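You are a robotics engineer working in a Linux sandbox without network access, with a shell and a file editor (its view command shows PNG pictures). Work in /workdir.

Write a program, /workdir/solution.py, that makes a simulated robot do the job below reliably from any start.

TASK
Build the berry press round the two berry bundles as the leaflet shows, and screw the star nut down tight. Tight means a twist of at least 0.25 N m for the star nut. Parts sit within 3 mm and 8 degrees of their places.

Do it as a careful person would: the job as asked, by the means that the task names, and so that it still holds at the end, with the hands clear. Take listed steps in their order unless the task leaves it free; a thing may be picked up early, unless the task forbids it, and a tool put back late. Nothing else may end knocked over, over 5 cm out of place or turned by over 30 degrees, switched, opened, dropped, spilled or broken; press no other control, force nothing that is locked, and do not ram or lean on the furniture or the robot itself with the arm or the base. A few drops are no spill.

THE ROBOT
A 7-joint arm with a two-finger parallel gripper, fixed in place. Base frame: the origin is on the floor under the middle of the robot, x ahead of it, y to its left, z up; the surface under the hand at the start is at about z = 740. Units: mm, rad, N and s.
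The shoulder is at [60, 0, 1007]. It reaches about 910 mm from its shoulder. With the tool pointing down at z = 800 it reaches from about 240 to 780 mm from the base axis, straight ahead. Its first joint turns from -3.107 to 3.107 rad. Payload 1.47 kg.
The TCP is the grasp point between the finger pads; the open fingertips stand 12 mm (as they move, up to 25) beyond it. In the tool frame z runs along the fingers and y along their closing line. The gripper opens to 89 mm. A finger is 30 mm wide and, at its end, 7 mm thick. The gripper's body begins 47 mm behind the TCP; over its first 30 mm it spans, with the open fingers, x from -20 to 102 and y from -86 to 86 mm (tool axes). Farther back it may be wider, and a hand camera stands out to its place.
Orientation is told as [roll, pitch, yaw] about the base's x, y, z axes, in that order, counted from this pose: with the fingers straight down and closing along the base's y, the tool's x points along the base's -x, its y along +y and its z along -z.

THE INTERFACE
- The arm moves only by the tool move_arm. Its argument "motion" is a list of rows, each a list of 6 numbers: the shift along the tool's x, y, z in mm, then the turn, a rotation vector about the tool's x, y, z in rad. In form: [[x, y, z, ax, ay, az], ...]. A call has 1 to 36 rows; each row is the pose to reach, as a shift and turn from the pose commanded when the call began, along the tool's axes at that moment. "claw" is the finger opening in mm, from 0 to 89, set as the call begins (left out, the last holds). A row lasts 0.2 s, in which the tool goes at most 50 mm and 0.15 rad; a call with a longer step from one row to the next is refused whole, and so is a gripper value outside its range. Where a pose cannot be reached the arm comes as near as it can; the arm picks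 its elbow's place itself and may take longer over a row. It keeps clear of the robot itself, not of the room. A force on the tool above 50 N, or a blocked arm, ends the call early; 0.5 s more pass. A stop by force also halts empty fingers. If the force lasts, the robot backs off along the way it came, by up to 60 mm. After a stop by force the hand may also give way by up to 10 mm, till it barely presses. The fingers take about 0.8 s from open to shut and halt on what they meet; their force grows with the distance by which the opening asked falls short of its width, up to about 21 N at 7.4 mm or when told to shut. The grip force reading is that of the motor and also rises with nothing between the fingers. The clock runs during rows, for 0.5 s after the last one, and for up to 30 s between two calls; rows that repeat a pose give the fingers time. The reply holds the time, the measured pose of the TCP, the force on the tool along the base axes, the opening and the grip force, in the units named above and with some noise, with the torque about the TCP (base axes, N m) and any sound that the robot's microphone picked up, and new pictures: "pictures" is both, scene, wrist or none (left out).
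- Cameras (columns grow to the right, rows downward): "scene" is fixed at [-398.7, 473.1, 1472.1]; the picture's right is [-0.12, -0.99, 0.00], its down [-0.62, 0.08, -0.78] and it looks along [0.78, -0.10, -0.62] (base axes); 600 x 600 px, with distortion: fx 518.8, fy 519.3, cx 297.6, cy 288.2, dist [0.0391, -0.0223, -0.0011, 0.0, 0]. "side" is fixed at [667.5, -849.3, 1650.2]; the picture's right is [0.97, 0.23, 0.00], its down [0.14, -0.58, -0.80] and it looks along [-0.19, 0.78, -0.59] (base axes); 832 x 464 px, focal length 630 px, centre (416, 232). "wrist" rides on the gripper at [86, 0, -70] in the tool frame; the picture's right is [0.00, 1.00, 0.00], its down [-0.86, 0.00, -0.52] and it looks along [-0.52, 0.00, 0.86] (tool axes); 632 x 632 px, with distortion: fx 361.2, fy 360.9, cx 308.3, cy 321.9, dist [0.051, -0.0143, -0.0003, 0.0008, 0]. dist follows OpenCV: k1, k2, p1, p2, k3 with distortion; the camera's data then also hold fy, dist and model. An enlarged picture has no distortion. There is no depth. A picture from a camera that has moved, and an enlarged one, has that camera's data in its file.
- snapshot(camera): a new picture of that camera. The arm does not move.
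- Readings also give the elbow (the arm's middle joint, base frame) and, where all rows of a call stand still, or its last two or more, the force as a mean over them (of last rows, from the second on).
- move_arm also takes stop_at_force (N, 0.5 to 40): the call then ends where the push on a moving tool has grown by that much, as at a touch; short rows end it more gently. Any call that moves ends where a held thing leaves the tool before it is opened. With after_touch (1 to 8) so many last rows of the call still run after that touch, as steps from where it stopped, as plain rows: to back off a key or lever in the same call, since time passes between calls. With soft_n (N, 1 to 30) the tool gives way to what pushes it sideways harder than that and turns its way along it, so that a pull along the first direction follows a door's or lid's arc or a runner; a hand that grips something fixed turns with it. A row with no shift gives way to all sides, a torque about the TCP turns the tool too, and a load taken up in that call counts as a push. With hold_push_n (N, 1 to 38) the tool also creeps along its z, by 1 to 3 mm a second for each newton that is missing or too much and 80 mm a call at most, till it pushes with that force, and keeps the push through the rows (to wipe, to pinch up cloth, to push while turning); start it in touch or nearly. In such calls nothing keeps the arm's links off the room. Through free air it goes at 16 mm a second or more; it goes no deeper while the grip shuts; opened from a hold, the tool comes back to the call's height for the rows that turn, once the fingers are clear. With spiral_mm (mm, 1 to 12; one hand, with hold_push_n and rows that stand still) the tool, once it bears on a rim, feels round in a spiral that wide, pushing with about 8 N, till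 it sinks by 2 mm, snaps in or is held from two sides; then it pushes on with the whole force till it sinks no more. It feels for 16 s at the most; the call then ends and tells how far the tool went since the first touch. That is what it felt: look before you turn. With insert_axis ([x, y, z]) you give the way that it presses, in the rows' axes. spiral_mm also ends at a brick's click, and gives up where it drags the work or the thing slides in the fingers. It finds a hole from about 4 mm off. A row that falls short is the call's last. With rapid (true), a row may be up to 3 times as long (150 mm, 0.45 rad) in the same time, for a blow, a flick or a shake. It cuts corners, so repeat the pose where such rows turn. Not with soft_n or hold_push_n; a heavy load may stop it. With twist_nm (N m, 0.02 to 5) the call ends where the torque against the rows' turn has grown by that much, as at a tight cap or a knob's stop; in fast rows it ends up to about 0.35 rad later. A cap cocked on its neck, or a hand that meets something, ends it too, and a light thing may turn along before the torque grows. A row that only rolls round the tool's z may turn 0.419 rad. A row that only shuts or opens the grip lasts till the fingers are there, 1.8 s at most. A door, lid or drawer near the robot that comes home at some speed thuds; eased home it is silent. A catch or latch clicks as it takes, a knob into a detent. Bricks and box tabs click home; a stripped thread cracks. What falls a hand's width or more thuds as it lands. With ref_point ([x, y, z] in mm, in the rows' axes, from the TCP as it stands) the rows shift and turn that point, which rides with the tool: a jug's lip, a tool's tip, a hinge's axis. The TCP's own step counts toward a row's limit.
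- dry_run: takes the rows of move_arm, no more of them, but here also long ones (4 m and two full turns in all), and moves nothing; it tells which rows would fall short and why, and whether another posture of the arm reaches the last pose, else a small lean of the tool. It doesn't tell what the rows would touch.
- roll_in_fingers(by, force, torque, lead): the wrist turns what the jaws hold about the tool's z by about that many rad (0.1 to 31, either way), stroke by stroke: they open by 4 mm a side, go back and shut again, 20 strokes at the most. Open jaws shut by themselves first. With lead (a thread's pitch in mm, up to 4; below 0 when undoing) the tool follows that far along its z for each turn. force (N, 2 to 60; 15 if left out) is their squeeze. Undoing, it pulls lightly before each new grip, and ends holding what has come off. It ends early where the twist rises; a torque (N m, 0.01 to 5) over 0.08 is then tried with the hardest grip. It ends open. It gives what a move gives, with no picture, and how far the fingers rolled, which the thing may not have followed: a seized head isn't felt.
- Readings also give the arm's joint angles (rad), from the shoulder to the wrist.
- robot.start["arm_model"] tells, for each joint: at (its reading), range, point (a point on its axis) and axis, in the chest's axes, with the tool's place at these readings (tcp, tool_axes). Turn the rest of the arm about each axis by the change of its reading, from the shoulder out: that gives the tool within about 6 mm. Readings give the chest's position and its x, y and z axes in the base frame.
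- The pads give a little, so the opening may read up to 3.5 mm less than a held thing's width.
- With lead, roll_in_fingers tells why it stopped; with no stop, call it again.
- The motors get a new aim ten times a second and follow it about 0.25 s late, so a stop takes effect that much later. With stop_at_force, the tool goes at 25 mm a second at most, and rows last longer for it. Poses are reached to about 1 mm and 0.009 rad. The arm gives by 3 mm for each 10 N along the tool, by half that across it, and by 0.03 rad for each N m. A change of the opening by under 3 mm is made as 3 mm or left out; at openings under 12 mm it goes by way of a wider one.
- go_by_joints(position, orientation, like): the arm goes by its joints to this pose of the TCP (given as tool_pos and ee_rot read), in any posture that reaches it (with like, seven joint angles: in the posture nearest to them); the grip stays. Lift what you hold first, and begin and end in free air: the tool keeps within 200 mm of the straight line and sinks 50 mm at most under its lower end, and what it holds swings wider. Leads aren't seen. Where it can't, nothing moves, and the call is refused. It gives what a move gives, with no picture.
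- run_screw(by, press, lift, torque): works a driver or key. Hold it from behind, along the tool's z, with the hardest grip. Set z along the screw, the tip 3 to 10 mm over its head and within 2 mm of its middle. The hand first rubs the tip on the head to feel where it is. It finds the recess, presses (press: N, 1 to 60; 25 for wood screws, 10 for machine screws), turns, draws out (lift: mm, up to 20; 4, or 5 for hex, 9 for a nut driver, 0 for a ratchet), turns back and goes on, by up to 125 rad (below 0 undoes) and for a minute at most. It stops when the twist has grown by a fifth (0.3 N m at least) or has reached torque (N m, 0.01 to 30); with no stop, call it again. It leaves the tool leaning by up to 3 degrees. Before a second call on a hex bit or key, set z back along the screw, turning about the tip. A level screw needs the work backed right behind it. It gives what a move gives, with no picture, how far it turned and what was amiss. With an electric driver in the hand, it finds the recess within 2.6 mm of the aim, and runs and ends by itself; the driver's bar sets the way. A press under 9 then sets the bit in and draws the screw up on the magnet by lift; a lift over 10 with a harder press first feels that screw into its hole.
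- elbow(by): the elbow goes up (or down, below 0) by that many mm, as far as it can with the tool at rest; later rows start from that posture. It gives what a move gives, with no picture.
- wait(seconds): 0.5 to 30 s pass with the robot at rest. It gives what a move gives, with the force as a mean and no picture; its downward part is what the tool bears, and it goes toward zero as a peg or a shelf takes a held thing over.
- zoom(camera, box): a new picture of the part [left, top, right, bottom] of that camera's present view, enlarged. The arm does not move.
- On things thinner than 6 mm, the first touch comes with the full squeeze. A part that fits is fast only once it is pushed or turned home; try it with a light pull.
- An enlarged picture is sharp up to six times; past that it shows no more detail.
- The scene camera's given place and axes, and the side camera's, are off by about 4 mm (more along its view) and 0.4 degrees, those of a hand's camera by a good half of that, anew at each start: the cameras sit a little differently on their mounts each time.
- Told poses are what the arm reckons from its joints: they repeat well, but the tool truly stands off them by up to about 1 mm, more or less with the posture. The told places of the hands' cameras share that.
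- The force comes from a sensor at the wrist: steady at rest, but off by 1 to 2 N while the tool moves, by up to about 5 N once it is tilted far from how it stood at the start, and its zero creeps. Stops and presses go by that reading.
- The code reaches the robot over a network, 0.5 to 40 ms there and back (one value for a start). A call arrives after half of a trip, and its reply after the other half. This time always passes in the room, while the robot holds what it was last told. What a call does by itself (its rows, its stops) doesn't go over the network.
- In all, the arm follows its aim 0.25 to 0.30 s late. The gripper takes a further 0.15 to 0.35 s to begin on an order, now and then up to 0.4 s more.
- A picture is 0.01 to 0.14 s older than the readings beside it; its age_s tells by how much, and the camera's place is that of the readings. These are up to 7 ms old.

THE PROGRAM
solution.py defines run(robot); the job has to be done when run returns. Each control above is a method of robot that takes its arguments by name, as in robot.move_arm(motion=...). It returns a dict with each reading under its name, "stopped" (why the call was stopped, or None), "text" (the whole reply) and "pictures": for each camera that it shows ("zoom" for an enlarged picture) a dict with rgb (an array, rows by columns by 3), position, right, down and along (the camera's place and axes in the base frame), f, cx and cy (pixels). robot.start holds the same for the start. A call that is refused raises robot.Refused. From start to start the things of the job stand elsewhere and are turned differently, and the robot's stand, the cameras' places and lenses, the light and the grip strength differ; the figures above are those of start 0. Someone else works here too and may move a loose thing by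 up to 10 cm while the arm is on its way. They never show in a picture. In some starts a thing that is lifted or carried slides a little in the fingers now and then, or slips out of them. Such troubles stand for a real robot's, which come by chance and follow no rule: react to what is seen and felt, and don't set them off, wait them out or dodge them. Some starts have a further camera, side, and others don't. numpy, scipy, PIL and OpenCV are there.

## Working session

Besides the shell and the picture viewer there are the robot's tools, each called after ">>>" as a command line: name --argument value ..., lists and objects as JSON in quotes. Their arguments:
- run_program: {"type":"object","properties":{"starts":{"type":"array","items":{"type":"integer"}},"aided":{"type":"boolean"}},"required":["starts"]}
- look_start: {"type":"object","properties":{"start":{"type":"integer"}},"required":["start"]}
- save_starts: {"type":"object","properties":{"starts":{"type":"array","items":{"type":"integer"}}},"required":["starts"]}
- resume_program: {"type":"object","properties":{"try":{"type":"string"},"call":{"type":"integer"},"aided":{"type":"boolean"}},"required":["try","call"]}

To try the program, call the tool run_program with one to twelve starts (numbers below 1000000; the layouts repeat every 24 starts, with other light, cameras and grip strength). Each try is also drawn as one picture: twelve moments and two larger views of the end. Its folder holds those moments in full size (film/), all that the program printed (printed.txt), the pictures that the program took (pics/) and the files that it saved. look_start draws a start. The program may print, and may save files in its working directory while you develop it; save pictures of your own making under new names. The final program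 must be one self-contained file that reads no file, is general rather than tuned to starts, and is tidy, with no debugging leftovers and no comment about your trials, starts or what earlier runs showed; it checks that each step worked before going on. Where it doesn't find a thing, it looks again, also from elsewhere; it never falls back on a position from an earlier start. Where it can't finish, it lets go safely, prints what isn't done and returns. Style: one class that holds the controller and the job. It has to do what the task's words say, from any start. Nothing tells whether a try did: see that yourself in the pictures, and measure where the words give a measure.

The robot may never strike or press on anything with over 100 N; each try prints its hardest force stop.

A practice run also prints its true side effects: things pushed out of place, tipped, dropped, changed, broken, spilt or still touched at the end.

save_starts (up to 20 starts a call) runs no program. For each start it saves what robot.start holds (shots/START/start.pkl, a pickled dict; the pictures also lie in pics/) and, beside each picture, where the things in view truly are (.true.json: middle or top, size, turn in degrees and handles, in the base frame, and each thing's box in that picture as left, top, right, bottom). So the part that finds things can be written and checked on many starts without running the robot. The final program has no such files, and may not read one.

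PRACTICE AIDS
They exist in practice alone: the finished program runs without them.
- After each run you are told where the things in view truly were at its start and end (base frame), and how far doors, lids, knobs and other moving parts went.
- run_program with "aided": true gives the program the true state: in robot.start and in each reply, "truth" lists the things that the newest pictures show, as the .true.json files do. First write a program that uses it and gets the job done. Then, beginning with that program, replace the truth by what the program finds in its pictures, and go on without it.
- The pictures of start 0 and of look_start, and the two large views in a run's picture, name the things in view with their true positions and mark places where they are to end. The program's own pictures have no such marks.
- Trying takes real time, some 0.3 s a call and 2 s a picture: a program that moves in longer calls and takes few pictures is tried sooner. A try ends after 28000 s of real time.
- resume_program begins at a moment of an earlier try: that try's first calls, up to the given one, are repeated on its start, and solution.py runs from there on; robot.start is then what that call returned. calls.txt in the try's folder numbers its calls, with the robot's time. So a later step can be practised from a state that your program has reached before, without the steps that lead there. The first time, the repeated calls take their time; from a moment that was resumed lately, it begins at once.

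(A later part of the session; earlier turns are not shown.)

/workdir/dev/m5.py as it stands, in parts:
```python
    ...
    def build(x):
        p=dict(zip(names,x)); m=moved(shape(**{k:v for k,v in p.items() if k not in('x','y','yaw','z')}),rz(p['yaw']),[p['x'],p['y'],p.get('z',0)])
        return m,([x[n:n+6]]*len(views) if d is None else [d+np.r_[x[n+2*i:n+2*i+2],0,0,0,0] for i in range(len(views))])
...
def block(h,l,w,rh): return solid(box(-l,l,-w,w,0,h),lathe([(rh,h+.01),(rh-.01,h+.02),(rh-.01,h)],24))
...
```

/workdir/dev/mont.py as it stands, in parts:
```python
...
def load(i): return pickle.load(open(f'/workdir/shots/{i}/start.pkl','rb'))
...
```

View /workdir/dev/t.png

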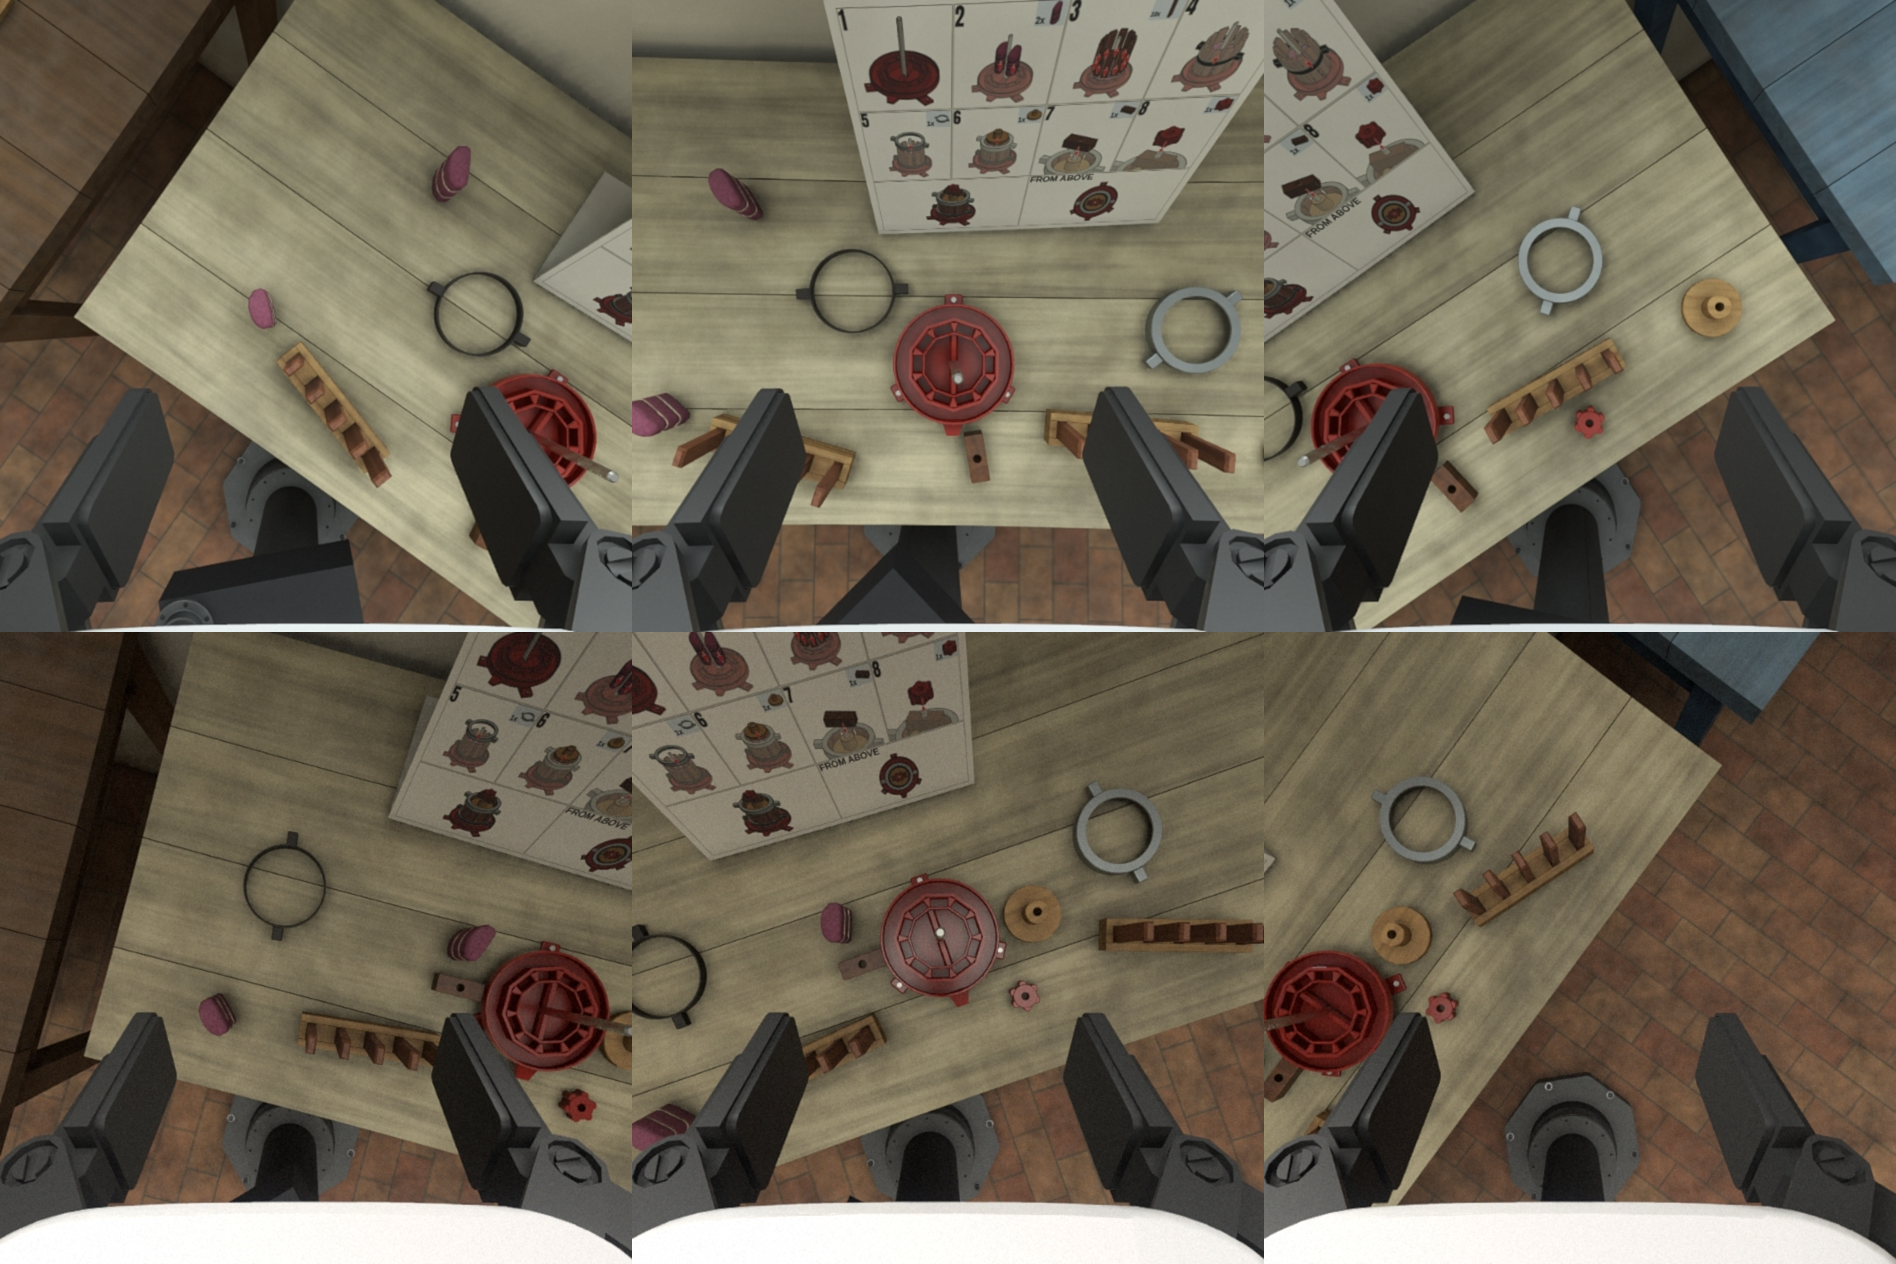

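```bash
mkdir -p /workdir/src; cd /workdir
cat > src/a_geo.py <<'E'
"""Builds the berry press in the leaflet's order and screws the star nut tight.

The hand camera finds the parts by colour and outline and measures them by fitting their shapes to the
edges in its pictures. Grips and routes are chosen by checking a model of the hand against those shapes.
Units are mm, rad and N. A pose is a 4 x 4 matrix; a part's origin is the middle of its underside.
"""
from itertools import product
from types import SimpleNamespace as Record

import cv2
import numpy as np
from numpy.linalg import inv, norm
from scipy.spatial.transform import Rotation

UP = np.array([0.0, 0.0, 1.0])
FINGERS_DOWN = np.diag([-1.0, 1.0, -1.0, 1.0])


# ---------------------------------------------------------------- poses

def twist(vector):
    """The pose made of a shift and a rotation vector."""
    pose = np.eye(4)
    pose[:3, :3] = Rotation.from_rotvec(vector[3:]).as_matrix()
    pose[:3, 3] = vector[:3]
    return pose


def untwist(pose):
    return np.r_[pose[:3, 3], Rotation.from_matrix(pose[:3, :3]).as_rotvec()]


def at(x=0.0, y=0.0, z=0.0, yaw=0.0):
    return twist([x, y, z, 0, 0, yaw])


def pitched(angle):
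    return twist([0, 0, 0, 0, angle, 0])


def rolled(angle):
    return twist([0, 0, 0, angle, 0, 0])


def shifted(pose, by):
    return at(*by) @ pose


def apply(pose, points):
    return np.asarray(points, float) @ pose[:3, :3].T + pose[:3, 3]


def yaw_of(pose):
    return np.arctan2(pose[1, 0], pose[0, 0])


def wrapped(angle):
    return (angle + np.pi) % (2 * np.pi) - np.pi


def unit(vectors):
    return vectors / (norm(vectors, axis=-1, keepdims=True) + 1e-12)


# ---------------------------------------------------------------- shapes

def lathe(profile, sides=40, centre=(0, 0)):
    """Rings of a body of revolution; the profile (radius, height) runs up its outside."""
    angles = np.arange(sides) * 2 * np.pi / sides
    return np.array([np.c_[centre[0] + r * np.cos(angles), centre[1] + r * np.sin(angles), np.full(sides, z)]
                     for r, z in profile])


def prism(outline, profile, yaw=0.0):
    """Rings of a closed prism over a counter-clockwise outline; the profile holds (inset, height)."""
    outline = np.array(outline, float)
    inward = unit(np.roll(outline, -1, 0) - outline) @ [[0, 1], [-1, 0]]
    mitre = inward + np.roll(inward, 1, 0)
    mitre /= (mitre * inward).sum(1)[:, None]
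    rings = [np.c_[outline + inset * mitre, np.full(len(outline), z)] for inset, z in profile]
    caps = [np.tile(ring.mean(0), (len(outline), 1)) for ring in (rings[0], rings[-1])]
    return apply(at(yaw=yaw), [caps[0], *rings, caps[1]])


def rectangle(x0, x1, y0, y1):
    return [(x0, y0), (x1, y0), (x1, y1), (x0, y1)]


def mirrored(half):
    """A counter-clockwise outline from its half at positive y."""
    return half + [(x, -y) for x, y in half[::-1]]


def box(x0, x1, y0, y1, z0, z1, yaw=0.0):
    return prism(rectangle(x0, x1, y0, y1), [(0, z0), (0, z1)], yaw)


def solid(*bodies):
    """A mesh: faces as three corners and a normal, edges as two ends and the normals on either side."""
    faces, edges = [], []
    for a in bodies:
        b = np.roll(a, -1, 1)
        normal = unit(np.cross(b[1:] - a[:-1], a[1:] - b[:-1]))
        faces += [np.stack([a[:-1], b[:-1], b[1:], normal], 2), np.stack([a[:-1], b[1:], a[1:], normal], 2)]
        edges += [np.stack([a[1:-1], b[1:-1], normal[:-1], normal[1:]], 2),
                  np.stack([a[:-1], a[1:], normal, np.roll(normal, 1, 1)], 2)]
    faces, edges = (np.concatenate([block.reshape(-1, 4, 3) for block in blocks]) for blocks in (faces, edges))
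    area = norm(np.cross(faces[:, 1] - faces[:, 0], faces[:, 2] - faces[:, 0]), axis=1)
    return Record(faces=faces[area > 1e-6], edges=edges[norm(edges[:, 1] - edges[:, 0], axis=1) > 0.2])


def moved(mesh, pose):
    faces, edges = mesh.faces @ pose[:3, :3].T, mesh.edges @ pose[:3, :3].T
    faces[:, :3] += pose[:3, 3]
    edges[:, :2] += pose[:3, 3]
    return Record(faces=faces, edges=edges)


def surface_points(mesh, gap):
    """Points on the mesh, about a gap apart, its corners among them."""
    points = [mesh.faces[:, :3].reshape(-1, 3)]
    for a, b, c, _ in mesh.faces:
        count = int(max(norm(b - a), norm(c - a), norm(c - b)) / gap) + 1
        u, v = np.nonzero(np.add.outer(np.arange(count + 1), np.arange(count + 1)) <= count)
        points.append(a + (np.outer(u, b - a) + np.outer(v, c - a)) / count)
    points = np.concatenate(points)
    return points[np.unique(np.round(points / gap), axis=0, return_index=True)[1]]


def base_mesh():
    corner = 1 / np.cos(np.pi / 10)
    tray = lathe([(87, 18), (87, 34.5), (84, 34.5), (84, 23), (0, 23)], 48)
    outer = lathe([(r * corner, z) for r, z in ((64, 23), (64, 41), (60, 41), (58.5, 38), (58.5, 23))], 10)
    inner = lathe([(r * corner, z) for r, z in ((45.5, 23), (45.5, 38), (44, 41), (42, 41), (40.5, 38), (40.5, 23))], 10)
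    wedges = [prism(mirrored([(59.8, 4.25), (47.4, 0.2)]), [(-1.5, 23), (-1.5, 38), (0, 41)], k * np.pi / 5)
              for k in range(10)]
    rib = prism(rectangle(-46, 46, -6.5, 6.5), [(0, 23), (0, 32.5), (3.5, 35.5)])
    spindle = lathe([(6, 23), (6, 167), (4, 169), (0, 169)], 24)
    feet = [box(70, 105, -13, 13, 0, 5, k * 2 * np.pi / 3) for k in range(3)]
    spout = prism(mirrored([(107, 9), (86, 15)]), [(0, 24), (0, 30)], np.pi)
    return solid(tray, outer, inner, rib, spindle, spout, *wedges, *feet)


def hoop_mesh(profile):
    return solid(lathe(profile, 56), box(63.3, 84, -7, 7, 0, 14), box(-84, -63.3, -7, 7, 0, 14))


def nut_mesh():
    lobes = [lathe([(0, 5), (5.5, 5), (5.5, 16.2), (4.7, 17), (0, 17)], 12, 18.4 * at(yaw=k * np.pi / 3)[:2, 0])
             for k in range(6)]
    return solid(lathe([(6.3, 0), (18, 0), (18, 18), (17, 19), (6.3, 19), (6.3, 0)], 30), *lobes)


BUNDLE_OUTLINE = mirrored([(14.7, 5), (13, 11), (10.5, 19), (4, 26.3), (1.5, 28), (-8.5, 28), (-14, 24), (-15, 8)])
MESHES = {
    'base': base_mesh(),
    'rack': solid(box(-105, 105, -24, 24, 0, 26)),
    'bundle': solid(prism(BUNDLE_OUTLINE, [(2, 0), (0, 6), (0, 66), (2, 72)])),
    'stave': solid(prism(rectangle(-6, 6, -12, 12), [(2.5, 0), (0, 4), (0, 96), (2.5, 100)])),
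    'black hoop': hoop_mesh([(60.5, 0), (63.5, 0), (63.5, 14), (60.5, 14), (60.5, 0)]),
    'top hoop': hoop_mesh([(60.5, 0), (63.5, 0), (63.5, 17), (50, 17), (50, 14), (60.5, 14), (60.5, 0)]),
    'plate': solid(lathe([(6.7, 0), (43.5, 0), (43.5, 13.2), (42.7, 14), (17, 14), (17, 39.2), (16.2, 40), (6.7, 40),
                          (6.7, 0)])),
    'block': solid(box(-35, 35, -14, 14, 0, 22), lathe([(6.52, 22), (6.52, 22.02), (6.5, 22.02)], 20)),
    'nut': nut_mesh(),
}


def finger_tip(opening):
    """How far the finger tips stand beyond the TCP."""
    return np.sqrt(55 ** 2 - (opening / 2 - 9) ** 2) - 29.9


def hand_boxes(opening):
    """The hand as boxes (x0, x1, y0, y1, z0, z1) in the tool frame; the two finger pads come first."""
    half, tip = opening / 2, finger_tip(opening)
    finger = [(16, 0, 7, 40, 0), (9, 7, 13, 46, 8), (14, -4, 10, 62, 40), (7, 13, 20, 70, 40), (7, 20, 27, 75, 46),
              (7, 27, 37, 85, 53), (7, 37, 47, 95, 58)]
    boxes = [(-x, x, *sorted((side * (half + y0), side * (half + y1))), tip - back, tip - front)
             for x, y0, y1, back, front in finger for side in (1, -1)]
    return np.array(boxes + [(-20, 28, -51, 51, -80, -47), (-39, 37, -51, 51, -150, -80), (-56, -32, -17, 17, -119, -82),
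                             (76, 108, -14, 14, -100, -64), (35, 80, -14, 14, -128, -92), (-48, 48, -48, 48, -300, -150)])
E
cat > src/b_vis.py <<'E'


# ---------------------------------------------------------------- pictures

def project(view, points, camera=None):
    local = apply(inv(view.camera if camera is None else camera), points)
    return view.focal * local[..., :2] / np.maximum(local[..., 2:], 1.0) + view.centre


def on_level(view, pixels, z):
    """Where the rays through these pixels meet the level z."""
    flat = (np.asarray(pixels, float) - view.centre) / view.focal
    rays = np.concatenate([flat, np.ones_like(flat[..., :1])], -1) @ view.camera[:3, :3].T
    return view.camera[:3, 3] + rays * (z - view.camera[2, 3]) / np.minimum(rays[..., 2:], -1e-3)


def sampled(image, pixels, border=cv2.BORDER_CONSTANT):
    pixels = pixels.astype(np.float32)
    return cv2.remap(image, pixels[..., 0], pixels[..., 1], cv2.INTER_LINEAR, borderMode=border)


def facing(faces, eye):
    return faces[((eye - faces[:, 0]) * faces[:, 3]).sum(1) > 0]


def silhouette(view, faces):
    mask = np.zeros(view.tone.shape[:2], np.uint8)
    corners = project(view, facing(faces, view.camera[:3, 3])[:, :3])
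    for triangle in np.round(np.clip(corners, -2e4, 2e4) * 8).astype(np.int32):
        cv2.fillConvexPoly(mask, triangle, 1, cv2.LINE_8, 3)
    return mask


def hidden(eye, points, faces):
    """Which of the points lie behind a face."""
    faces = facing(faces, eye)
    a, b, c = (faces[:, k] - eye for k in range(3))
    rays = points - eye
    face, point = np.nonzero((np.cross(a, b) @ rays.T < 0) & (np.cross(b, c) @ rays.T < 0) & (np.cross(c, a) @ rays.T < 0))
    share = (a[face] * faces[face, 3]).sum(1) / (rays[point] * faces[face, 3]).sum(1)
    result = np.zeros(len(points), bool)
    result[point[(1 - share) * norm(rays[point], axis=1) > 0.4]] = True
    return result


def visible_edges(mesh, eye, blockers, gap=2.0):
    """Points on the outline and the creases that the eye sees, with their directions."""
    a, b, left, right = (mesh.edges[:, k] for k in range(4))
    sees_left, sees_right = ((eye - a) * left).sum(1) > 0, ((eye - a) * right).sum(1) > 0
    shown = np.nonzero((sees_left != sees_right) | (sees_left & ((left * right).sum(1) < 0.8)))[0]
    counts = np.maximum(1, np.round(norm(b - a, axis=1)[shown] / gap)).astype(int)
    edge = np.repeat(shown, counts)
    share = (np.arange(len(edge)) - np.repeat(np.cumsum(counts) - counts, counts) + 0.5) / np.repeat(counts, counts)
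    points = a[edge] + (b - a)[edge] * share[:, None]
    free = ~hidden(eye, points, np.concatenate([mesh.faces, blockers]))
    return points[free], unit(b - a)[edge][free]


def match_edges(view, camera, mesh, blockers, reach):
    """Pairs the mesh's edges with the picture's: points, directions across, gaps (mm) and weights."""
    eye = camera[:3, 3]
    points, along = visible_edges(mesh, eye, blockers)
    pixels = project(view, points, camera)
    inside = ((pixels > 4) & (pixels < np.array(view.tone.shape[1::-1]) - 5)).all(1)
    points, along, pixels = points[inside], along[inside], pixels[inside]
    if not len(points):
        return points, along, np.zeros(0), np.zeros(0)
    across = unit(np.cross(along, points - eye))
    tangent = unit(project(view, points + 0.1 * along, camera) - pixels)
    normal = tangent @ [[0, 1], [-1, 0]]
    scale = ((project(view, points + 0.1 * across, camera) - pixels) * normal).sum(1) / 0.1
    width = np.maximum(reach * np.abs(scale), 1.0)[:, None]
    span = int(3 * np.median(width)) + 4
    steps = np.arange(-span, span + 1)
    line = pixels[:, None] + steps[None, :, None] * normal[:, None]
    tone = sum(sampled(view.tone, line + side * tangent[:, None], cv2.BORDER_REPLICATE) for side in (-2, 0, 2)) / 3
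    slope = norm(tone[:, 2:] - tone[:, :-2], axis=2) / 2
    crest = (slope[:, 1:-1] >= slope[:, :-2]) & (slope[:, 1:-1] > slope[:, 2:])
    merit = crest * np.minimum(slope[:, 1:-1], 0.15) ** 0.7 * np.exp(-0.5 * (steps[2:-2] / width) ** 2)
    row, best = np.arange(len(points)), merit.argmax(1)
    before, peak, after = (slope[row, best + k] for k in range(3))
    offset = steps[2:-2][best] + np.clip(0.5 * (before - after) / np.minimum(before - 2 * peak + after, -1e-9), -0.5, 0.5)
    weight = np.clip((peak - 0.008) / 0.03, 0, 1) * (merit[row, best] > 0)
    return points, across, offset / scale, weight


def fit(views, mesh, pose, spread, blockers, frame=None, reaches=(2, 1.2, 0.7, 0.4, 0.3), mount=0.0, wobble=0.0):
    """Moves a mesh onto the edges in the views.

    spread says how far it may shift and turn in the given frame, mount how far the camera may sit off its
    place in all views, wobble how far in each single one. blockers holds, for each view, faces in the way.
    """
    frame = pose if frame is None else frame
    prior = np.concatenate([spread, mount * np.ones(6), np.tile(wobble * np.ones(6), len(views))]) + 1e-7
    state = np.zeros(len(prior))
    for reach in reaches:
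        pivot = frame @ twist(state[:6])
        shape = moved(mesh, pivot @ inv(frame) @ pose)
        rows, gaps, weights, limits = [], [], [], []
        for k, view in enumerate(views):
            own = slice(12 + 6 * k, 18 + 6 * k)
            camera = view.camera @ twist(state[6:12] + state[own])
            points, across, gap, weight = match_edges(view, camera, shape, blockers[k], reach)
            row = np.zeros((len(points), len(state)))
            row[:, :6] = np.c_[across @ frame[:3, :3], np.cross(points - pivot[:3, 3], across) @ frame[:3, :3]]
            row[:, 6:12] = row[:, own] = -np.c_[across @ camera[:3, :3],
                                                np.cross(points - camera[:3, 3], across) @ camera[:3, :3]]
            rows.append(row * prior)
            gaps.append(gap)
            weights.append(weight)
            limits.append(np.maximum(0.5, 1.2 * norm(points - camera[:3, 3], axis=1) / view.focal))
        rows, gaps, weights, limits = (np.concatenate(items) for items in (rows, gaps, weights, limits))
        change = np.zeros(len(state))
        for _ in range(8):
            trust = 4 * weights / (1 + ((rows @ change - gaps) / (reach * limits)) ** 2)
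            change = np.linalg.solve((rows.T * trust) @ rows + np.eye(len(state)), (rows.T * trust) @ gaps - state / prior)
        state += change * prior
    hits = weights * (np.abs(rows @ change - gaps) < limits)
    return Record(pose=frame @ twist(state[:6]) @ inv(frame) @ pose, mount=twist(state[6:12]), state=state,
                  quality=hits.sum() / (len(hits) + 5), count=len(hits))
E
cat > dev/lib.py <<'E'
import sys,pickle,json,glob,time
exec(open('/workdir/src/a_geo.py').read()+open('/workdir/src/b_vis.py').read())
np.set_printoptions(suppress=True,linewidth=200,precision=2)
def old_view(e,mount=np.eye(4)):
    p=e[1]; rgb=p['rgb']
    if 'dist' in p:
        K=np.array([[p['f'],0,p['cx']],[0,p['fy'],p['cy']],[0,0,1]]); K2=K.copy(); K2[1,1]=p['f']
        m=cv2.initUndistortRectifyMap(K,np.array(p['dist']),None,K2,rgb.shape[1::-1],cv2.CV_32FC1); rgb=cv2.remap(rgb,*m,cv2.INTER_CUBIC,borderMode=cv2.BORDER_REPLICATE)
    C=np.eye(4); C[:3,:3]=Rotation.from_matrix(np.array([p['right'],p['down'],p['along']]).T).as_matrix(); C[:3,3]=p['position']
    T=np.eye(4); T[:3,:3]=Rotation.from_euler('xyz',e[3]).as_matrix(); T=T@FINGERS_DOWN; T[:3,3]=e[2]
    return Record(rgb=rgb,tone=cv2.GaussianBlur(np.log(rgb.astype(np.float32)+20),(0,0),0.8),camera=C@mount,focal=p['f'],centre=np.array([p['cx'],p['cy']]),tool=T,opening=89)
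def hand_faces(v): return moved(solid(*[box(*b) for b in hand_boxes(v.opening)[:15]]),v.tool).faces
def overlay(v,meshes,k=1,camera=None,blockers=np.zeros((0,4,3)),gap=1.0):
    im=cv2.resize(np.ascontiguousarray(v.rgb[:,:,::-1]),None,fx=k,fy=k,interpolation=cv2.INTER_CUBIC); camera=v.camera if camera is None else camera
    for m in meshes:
        P,_=visible_edges(m,camera[:3,3],blockers,gap)
        for u,w in (project(v,P,camera)+.5)*k-.5:
            if 0<=u<im.shape[1]-1 and 0<=w<im.shape[0]-1: im[int(round(w)),int(round(u))]=(0,255,0)
    return im
def sheet(ims,cols,size=None,out='/workdir/dev/t.png'):
    if size: ims=[cv2.resize(i,(size,size),interpolation=cv2.INTER_AREA) for i in ims]
    ims=list(ims)
    while len(ims)%cols: ims.append(ims[0]*0)
    cv2.imwrite(out,np.vstack([np.hstack(ims[k:k+cols]) for k in range(0,len(ims),cols)]))
KIND={'berry bundle':'bundle','oak stave':'stave','black hoop':'black hoop','rimmed top hoop':'top hoop','pressing plate':'plate','pressing block':'block'}
def truth(s):
    out={}
    for f in glob.glob(f'/workdir/shots/{s%24}/pics/*.true.json'):
        for t in json.load(open(f))['things']:
            if t['name'] in KIND: out[(t['name'],*t['centre'])]=(KIND[t['name']],at(t['centre'][0],t['centre'][1],t['foot_top_z'][0],np.radians(t['yaw'])))
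    return list(out.values())
E
cat > dev/k1.py <<'E'
exec(open('/workdir/dev/lib.py').read())
ims=[]; res={}
for s in (0,2,5,7,9,15):
    L=pickle.load(open(f'runs/009_start{s}/log.pkl','rb')); V=[old_view(e) for e in L]
    v=V[2]; d=np.log(cv2.GaussianBlur(v.rgb.astype(np.float32),(0,0),1)+6); red=(d[...,0]-d[...,1]>0.3).astype(np.float32)-.5
    c=on_level(V[3],[316,316],810); best=(-1e9,)
    for y in np.arange(0,6.28,.05):
        m=silhouette(v,moved(MESHES['base'],at(c[0],c[1],740,y)).faces).astype(np.float32); x0,y0,w,h=cv2.boundingRect(m.astype(np.uint8))
        sc=cv2.matchTemplate(red[y0-30:y0+h+30,x0-30:x0+w+30],m[y0:y0+h,x0:x0+w],cv2.TM_CCORR); _,q,_,l=cv2.minMaxLoc(sc)
        if q>best[0]: best=(q,y,on_level(v,project(v,[c[0],c[1],770])+np.array(l)-30,770))
    B=at(best[2][0],best[2][1],740,best[1]); t=time.time()
    cal=V[3:]; bl=[hand_faces(v) for v in cal]
    f=fit([V[2]],MESHES['base'],B,[4,4,2,0,0,.05],[hand_faces(V[2])])
    f=fit(cal,MESHES['base'],f.pose,[4,4,10,.002,.002,.05],bl,reaches=(4,3,2,1.5,1,.7,.5,.4,.3),mount=np.r_[3,3,3,.008,.008,.008],wobble=np.r_[.4,.4,.4,.0007,.0007,.0007])
    print(s,f.pose[:3,3],np.degrees(yaw_of(f.pose)).round(1),'q',round(f.quality,2),f.count,'mount',f.state[6:9],f.state[9:12]*1000,'t',round(time.time()-t,1)); print(f.state[12:].reshape(-1,6)[:,:3].ravel())
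    res[s]=(f.pose,f.mount)
    ims.append(overlay(cal[1],[moved(MESHES['base'],f.pose)],camera=cal[1].camera@twist(f.state[6:12]+f.state[18:24])))
    for kind,T in truth(s):
        if kind in('plate','top hoop','black hoop','block'):
            vs=[old_view(e,f.mount) for e in L[:3]]; g=fit(vs,MESHES[kind],T,[3,3,0,0,0,.05],[hand_faces(v) for v in vs]); print('   ',kind,(g.pose-T)[:2,3],round(g.quality,2),end='')
    print()
pickle.dump(res,open('dev/cal9.pkl','wb')); sheet(ims,3)
E
python dev/k1.py
```

```text
0 [445.75 375.08 735.66] 44.8 q 0.73 11389 mount [-0.79 -1.14  4.89] [ 0.92 -1.44  7.89] t 1.2
[ 0.2  -0.28  0.17 -0.4  -0.54  0.66  0.12 -0.24  0.31 -0.14  1.25 -1.5   0.2  -0.21  0.45]
    black hoop [ 2.14 -0.18] 0.74    top hoop [1.21 1.29] 0.94    plate [1.7  1.47] 0.84    block [2.49 1.  ] 0.91
2 [517.26 304.08 732.18] 44.6 q 0.62 11439 mount [-3.28 -2.68  4.11] [-7.17  3.02  2.31] t 1.6
[-0.55  0.65 -2.36 -0.06 -0.86  3.12 -0.11 -0.5   1.91  1.06  1.25 -2.39 -0.4  -0.59 -0.2 ]
    black hoop [ 2.58 -0.36] 0.75    top hoop [ 0.76 -2.28] 0.81    plate [-0.05 -1.96] 0.92    block [ 0.92 -0.2 ] 0.92
5 [620.97 272.12 731.04] 46.0 q 0.51 11584 mount [-0.94  0.16 -4.66] [ -2.37   6.65 -16.68] t 1.2
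[-0.61 -0.18  1.08 -0.67  1.8  -1.14  0.66  0.65 -0.33  0.98 -1.39  0.82 -0.38 -0.89 -0.51]
    black hoop [-4.08 -0.48] 0.76    top hoop [-3.47  5.28] 0.76    plate [-3.35  3.23] 0.73    block [-0.95  2.94] 0.56
7 [481.14 340.06 734.65] 45.0 q 0.59 11384 mount [-1.03 -2.19  0.9 ] [-3.61  2.82  0.33] t 1.7
[-0.09  1.37 -4.05  0.58 -0.95  2.97  0.28  0.66 -0.74 -0.21 -0.09 -0.49 -0.58 -1.04  2.33]
    black hoop [0.36 0.02] 0.77    top hoop [1.72 0.29] 0.9    plate [ 1.78 -0.19] 0.93    block [0.99 0.95] 0.96
9 [551.83 268.59 733.29] 45.3 q 0.72 11432 mount [-0.36 -0.55  8.17] [-1.35  5.77 -5.07] t 1.3
[ 0.12  1.28 -4.48  0.05 -0.13  0.83 -0.01 -0.35  1.27 -0.14 -0.42  1.65 -0.02 -0.39  0.88]
    black hoop [ 1.32 -0.73] 0.55    top hoop [ 1.69 -0.3 ] 0.77    plate [1.95 0.95] 0.85    block [ 2.21 -2.79] 0.61
15 [629.07 -49.17 734.14] 0.6 q 0.48 11329 mount [-1.66 -2.94 -7.39] [-13.86   4.95  -1.92] t 1.3
[-0.43 -0.63  2.35 -0.13  1.56 -1.49  0.43  0.17 -1.24  0.13 -0.1  -0.7  -0.03 -1.06  0.95]
    black hoop [-5.76 -1.06] 0.69    top hoop [-5.4   0.18] 0.67    plate [-5.11 -2.11] 0.62    block [-5.46 -5.99] 0.81
```

View /workdir/dev/t.png

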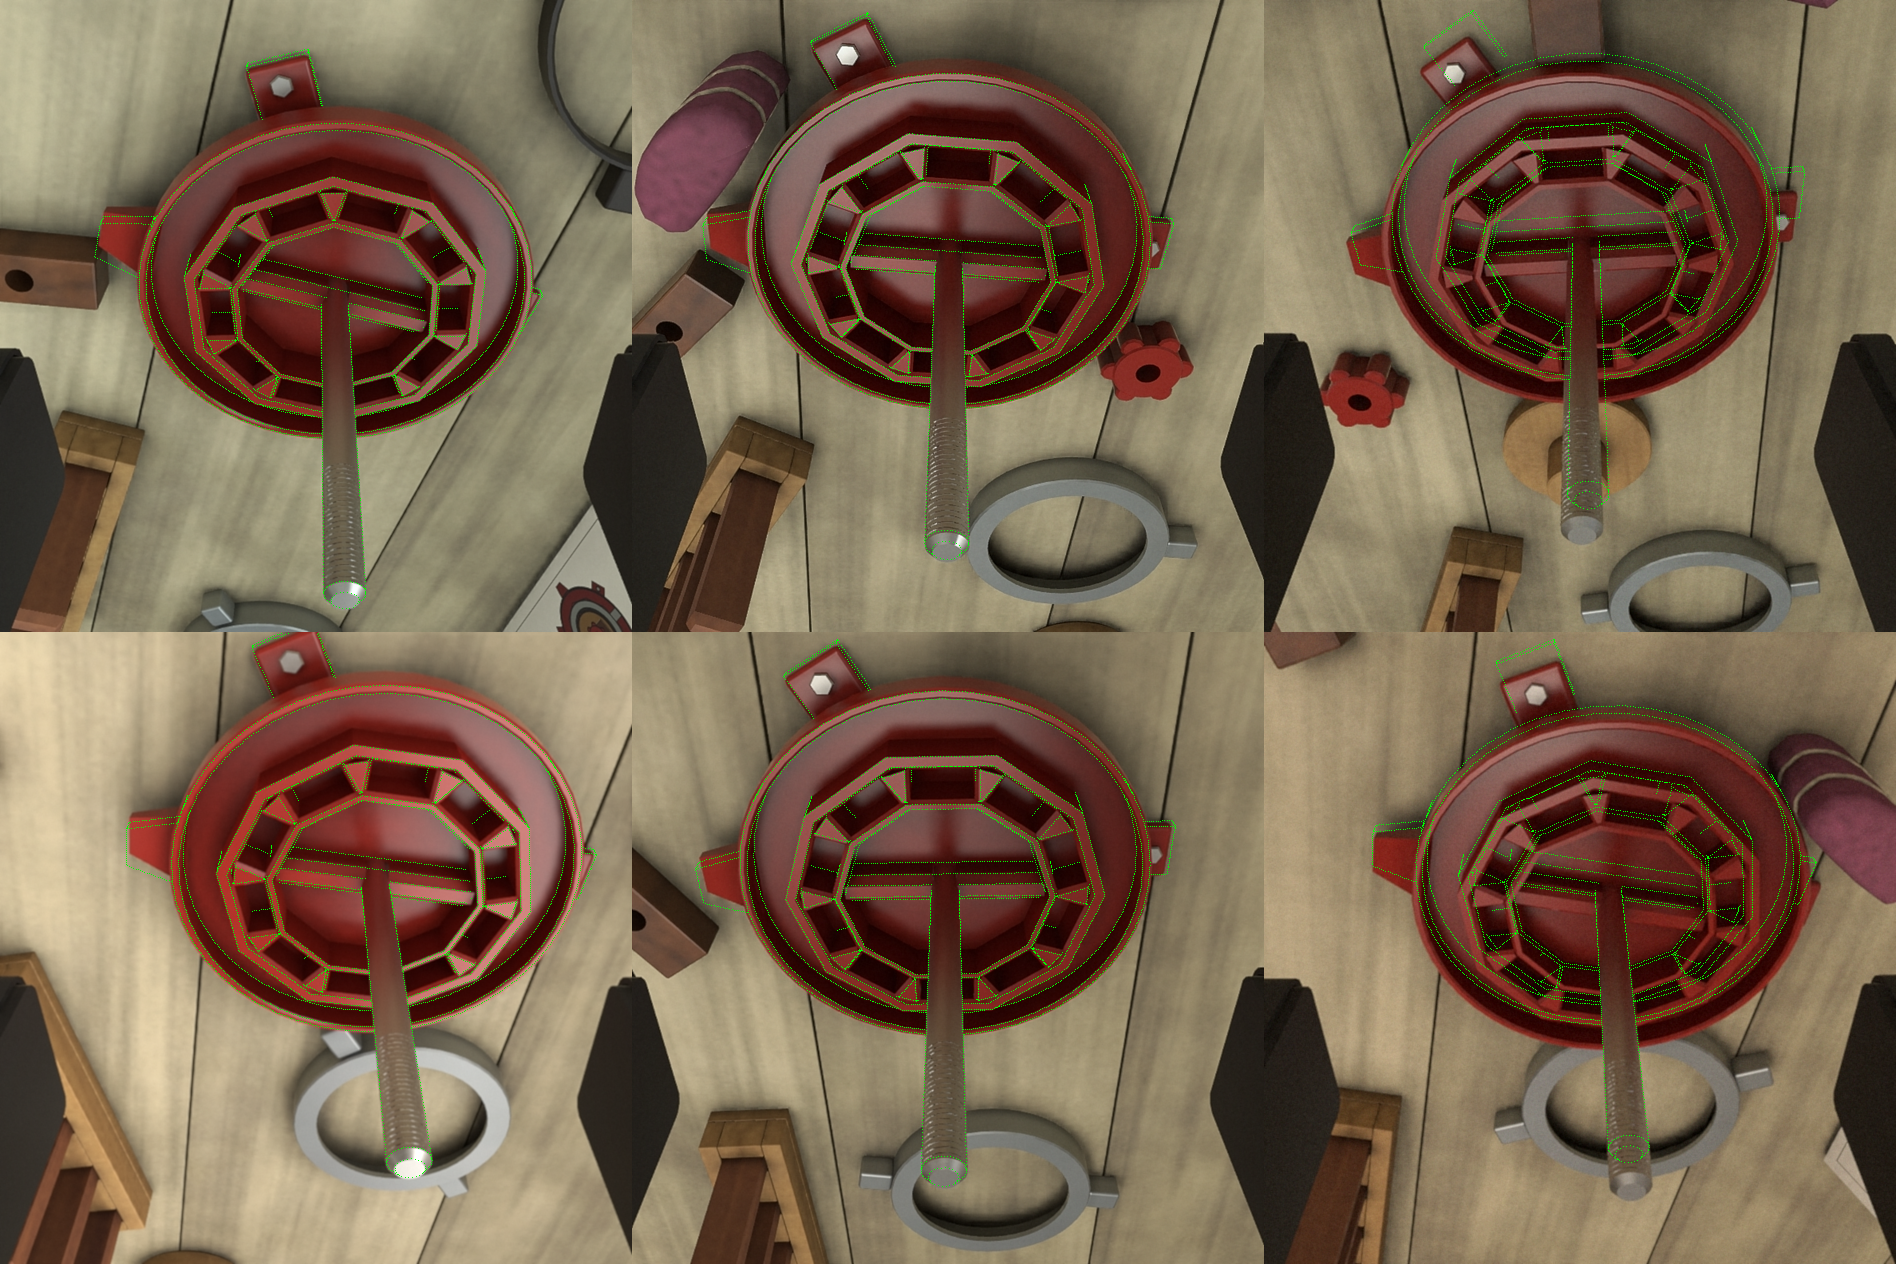

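```bash
cd /workdir; cat > dev/k2.py <<'E'
exec(open('/workdir/dev/lib.py').read())
from scipy.optimize import least_squares
res=pickle.load(open('dev/cal9.pkl','rb')); ims=[]; out={}
def coarse(v,mesh,T,bl,r=12):
    g=np.hypot(norm(cv2.Sobel(v.tone,-1,1,0),axis=2),norm(cv2.Sobel(v.tone,-1,0,1),axis=2))/8
    g=cv2.GaussianBlur(np.minimum(g,.05),(0,0),1.5); P,_=visible_edges(moved(mesh,T),v.camera[:3,3],bl,4); best=[]
    for dz in (-6,-3,0,3,6):
      for dx in np.arange(-r,r+.1,.75):
        dy=np.arange(-r,r+.1,.75); D=np.c_[dy*0+dx,dy,dy*0+dz]@v.camera[:3,:3].T
        s=sampled(g,project(v,P[None]+D[:,None])).mean(1); best.append((s.max(),*D[s.argmax()]))
    return shifted(T,max(best)[1:])
for s in (0,2,5,7,9,15):
    L=pickle.load(open(f'runs/009_start{s}/log.pkl','rb')); V=[old_view(e) for e in L][2:]
    B=res[s][0].copy(); B[2,3]=740; X=[]
    for v in V:
        bl=hand_faces(v); T=coarse(v,MESHES['base'],B,bl)
        f=fit([v],MESHES['base'],T,[5,5,5,.02,.02,.03],[bl],reaches=(1.5,1,1,.7,.7,.5,.5,.4,.3,.3)); X.append(f.pose)
        print(s,f.pose[:3,3],untwist(inv(B)@f.pose)[3:]*1000,round(f.quality,2))
        if s in (9,): ims.append(overlay(v,[moved(MESHES['base'],f.pose)]))
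    for zs in (.01,10):
      def r(x):
        Bx=B@twist([x[0],x[1],x[2],0,0,x[3]]); M=twist(x[4:])
        e=[untwist(inv(Bx@at(z=41))@v.camera@M@inv(v.camera)@T@at(z=41))/[.4,.4,.6,.003,.003,.002] for v,T in zip(V[1:],X[1:])]
        return np.r_[np.ravel(e),x[2]/zs,x[4:]/[3,3,3,.006,.006,.006]]
      o=least_squares(r,np.zeros(10)); x=o.x; print('   base',(B@twist([*x[:3],0,0,x[3]]))[:3,3],'mount',x[4:7],x[7:]*1000,'cost',round(o.cost,1)); print('     ',(o.fun[:30].reshape(5,6)[:,:3]*[.4,.4,.6]).ravel())
      if zs<1: out[s]=(B@twist([*x[:3],0,0,x[3]]),twist(x[4:]))
sheet(ims,3); pickle.dump(out,open('dev/cal9b.pkl','wb'))
E
python dev/k2.py
```

```text
0 [447.72 372.2  734.13] [-7.36  9.27 13.23] 0.88
0 [445.26 373.59 740.93] [-1.    5.26  4.2 ] 0.78
0 [445.51 377.48 741.6 ] [0.05 2.3  6.55] 0.8
0 [444.22 375.19 741.03] [-1.58  0.36  6.1 ] 0.79
0 [444.9  373.52 741.16] [-0.83 -1.1  19.44] 0.82
0 [447.29 375.82 741.02] [ 1.81 -0.48 12.73] 0.81
   base [445.4  375.01 740.  ] mount [-0.36  0.21  1.59] [ 0.54 -3.28  7.1 ] cost 33.2
      [-1.34  0.17 -0.67  0.63  0.3   0.26 -0.18 -0.26 -0.31  0.04 -0.3  -0.19  0.85  0.1  -0.28]
   base [445.62 375.22 735.51] mount [-0.34 -1.69  5.44] [ 0.75 -3.31  7.29] cost 25.8
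      [-0.25  0.2  -0.25  0.41 -0.    0.44 -0.18 -0.29 -0.12 -0.21  0.01 -0.01  0.24  0.08 -0.08]
2 [519.52 302.84 729.32] [2.91 9.12 5.9 ] 0.84
2 [519.71 302.3  740.57] [ 5.65  7.57 -2.09] 0.83
2 [516.54 307.52 739.78] [ 9.11  5.94 -2.48] 0.83
2 [513.34 305.8  739.6 ] [11.2  8.5  0.1] 0.83
2 [514.49 300.83 739.97] [ 8.21 11.33 10.81] 0.86
2 [519.76 302.6  740.12] [ 5.2   8.04 -1.97] 0.83
   base [516.9  303.82 740.  ] mount [-2.7   1.73  0.97] [-0.51 -0.19 -4.34] cost 53.9
      [-0.16 -0.14 -0.13  0.11  0.19 -0.07  0.06 -0.07 -0.27 -0.   -0.13  0.11 -0.01  0.15  0.23]
   base [516.93 303.84 739.49] mount [-2.7   1.51  1.4 ] [-0.48 -0.2  -4.3 ] cost 53.8
      [-0.04 -0.16 -0.08  0.08  0.16 -0.04  0.06 -0.07 -0.25 -0.02 -0.09  0.13 -0.08  0.16  0.25]
5 [621.98 274.26 721.54] [-19.73   1.02  -7.68] 0.82
5 [621.02 271.23 731.78] [ -6.91  -2.63 -15.07] 0.79
5 [623.39 264.7  732.68] [-12.93   2.84 -19.68] 0.83
5 [627.09 267.69 733.03] [-16.37  -0.76 -17.51] 0.8
5 [624.78 273.2  732.78] [-13.99  -6.4  -17.99] 0.83
5 [618.34 270.13 732.18] [ -7.64  -3.32 -28.79] 0.82
   base [622.41 269.46 739.97] mount [ 1.96  0.86 -8.07] [0.83 1.23 6.49] cost 57.4
      [-0.15 -0.01 -0.1  -0.16 -0.03 -0.07  0.16  0.22  0.29  0.09 -0.18 -0.02  0.05 -0.   -0.53]
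   base [622.52 269.51 738.33] mount [ 1.97  0.16 -6.67] [0.91 1.2  6.56] cost 56.4
      [ 0.23 -0.14  0.05 -0.27 -0.1  -0.    0.15  0.21  0.35  0.05 -0.04  0.05 -0.16  0.07 -0.46]
7 [481.53 340.15 732.56] [ 8.99 -4.61 -1.62] 0.74
7 [481.38 339.3  739.52] [ 2.04 -0.93 -5.21] 0.74
7 [480.76 339.83 739.57] [ 2.12  1.29 -7.63] 0.73
7 [480.32 339.71 739.29] [ 2.03  1.23 -6.55] 0.76
7 [480.49 338.84 739.57] [0.51 1.33 9.73] 0.72
7 [481.38 339.18 739.16] [ 1.93 -0.16 -1.16] 0.79
   base [480.82 339.32 740.  ] mount [-0.52  0.31 -0.38] [-0.78  0.26 -0.98] cost 26.4
      [-0.07  0.06 -0.06 -0.02  0.02  0.17  0.07  0.02 -0.12 -0.03 -0.05  0.2   0.06 -0.04 -0.28]
   base [480.84 339.34 739.63] mount [-0.52  0.15 -0.06] [-0.77  0.26 -0.98] cost 26.4
      [ 0.01  0.05 -0.03 -0.04 -0.    0.19  0.07  0.01 -0.11 -0.05 -0.02  0.22  0.01 -0.04 -0.27]
9 [554.14 271.2  732.19] [-6.94 -2.58 -8.89] 0.83
9 [553.4  271.12 743.38] [2.96 0.04 1.01] 0.79
9 [547.35 270.56 741.83] [ 1.11  4.99 -1.5 ] 0.83
9 [547.79 266.02 741.82] [ -1.77   3.78 -11.68] 0.8
9 [553.85 264.39 742.24] [-1.02 -0.04  0.03] 0.84
9 [554.93 271.76 741.89] [  3.33   0.34 -11.49] 0.8
   base [551.56 268.48 740.  ] mount [0.02 2.52 3.91] [-0.54  4.37 -0.67] cost 21.6
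      [-0.25  0.19 -0.12 -0.08  0.07 -0.12  0.15  0.07 -0.15 -0.02 -0.15  0.3   0.2  -0.18 -0.09]
   base [551.61 268.51 739.3 ] mount [0.03 2.22 4.51] [-0.5   4.35 -0.64] cost 21.4
      [-0.08  0.14 -0.06 -0.13  0.04 -0.09  0.15  0.07 -0.12 -0.05 -0.09  0.33  0.11 -0.16 -0.06]
15 [626.29 -48.77 725.06] [ -3.21 101.87  -2.84] 0.81
15 [627.73 -50.   735.17] [ 1.96 -3.75 -0.59] 0.79
15 [631.4  -54.21 736.45] [ -9.63  -6.8  -13.38] 0.8
15 [634.48 -51.37 736.52] [ -9.25 -15.8  -10.  ] 0.78
15 [632.07 -46.73 737.51] [  0.64 -18.98  -0.9 ] 0.8
15 [626.64 -49.09 735.7 ] [  5.71  -6.42 -16.19] 0.8
   base [630.08 -50.06 739.99] mount [-1.49  0.02 -4.81] [5.24 4.68 3.9 ] cost 63.3
      [-0.37 -0.15 -0.08  0.15 -0.13 -0.27  0.01  0.21 -0.05  0.02 -0.28  0.63  0.18  0.35 -0.72]
   base [630.21 -50.08 738.14] mount [-1.48 -0.76 -3.23] [5.32 4.64 3.97] cost 62.1
      [ 0.08 -0.19  0.09  0.05 -0.23 -0.19  0.01  0.19  0.02 -0.07 -0.14  0.71 -0.07  0.37 -0.64]
```

```bash
cd /workdir
cat > dev/k3.py <<'E'
exec(open('/workdir/dev/lib.py').read())
import matplotlib; matplotlib.use('Agg'); import matplotlib.pyplot as plt
res=pickle.load(open('dev/cal9b.pkl','rb')); D={}
for s,(B,M) in res.items():
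    L=pickle.load(open(f'runs/009_start{s}/log.pkl','rb')); V=[old_view(e,M) for e in L]
    th=truth(s)+[('base',B)]; st=[T for k,T in th if k=='stave']
    th+=[('rack',shifted(T,[0,0,-8])) for T in st if sum(norm(T[:2,3]-U[:2,3])<95 and abs(wrapped(yaw_of(T)-yaw_of(U)))<.02 for U in st)==5]
    for vi,v in enumerate(V):
        l=np.log(cv2.GaussianBlur(v.rgb.astype(np.float32),(0,0),1)+6); F=np.dstack([l[...,0]-l[...,1],l[...,2]-l[...,1],l[...,1]])
        S=[silhouette(v,moved(MESHES[k],T).faces) for k,T in th]; H=cv2.dilate(silhouette(v,hand_faces(v)),np.ones((15,15))); H[540:]=1
        P=on_level(v,np.dstack(np.meshgrid(np.arange(632),np.arange(632))),740); Q=apply(inv(B),P)
        tab=(Q[...,0]>-150)&(Q[...,0]<150)&(abs(Q[...,1])<450)&(cv2.dilate(sum(S),np.ones((9,9)))==0)&(H==0)
        ref=np.median(F[tab],0); print(s,vi,ref,end=' | ') if vi in(0,2,4,5) else 0
        D.setdefault('table',[]).append((F[tab]-ref)[::20])
        for i,(k,T) in enumerate(th):
            o=sum(S[j] for j in range(len(S)) if j!=i and not(k=='stave' and th[j][0] in('rack','stave')))
            m=(cv2.erode(S[i],np.ones((3,3)))>0)&(o==0)&(H==0)
            D.setdefault(k,[]).append((F[m]-ref)[::1 if vi<3 else 6])
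    print()
fig,ax=plt.subplots(1,3,figsize=(19,8))
for k,x in D.items():
    x=np.concatenate(x); print(k,len(x),np.percentile(x,[5,50,95],axis=0).T.ravel()); x=x[np.random.permutation(len(x))[:1500]]
    for a,(i,j) in zip(ax,((0,1),(0,2),(1,2))): a.plot(x[:,i],x[:,j],'.',ms=2,label=k)
ax[0].legend(markerscale=6); plt.tight_layout(); plt.savefig('dev/t.png')
E
python dev/k3.py
```

```text
Traceback (most recent call last):
  File "/workdir/dev/k3.py", line 2, in <module>
    import matplotlib; matplotlib.use('Agg'); import matplotlib.pyplot as plt
    ^^^^^^^^^^^^^^^^^
ModuleNotFoundError: No module named 'matplotlib'
```

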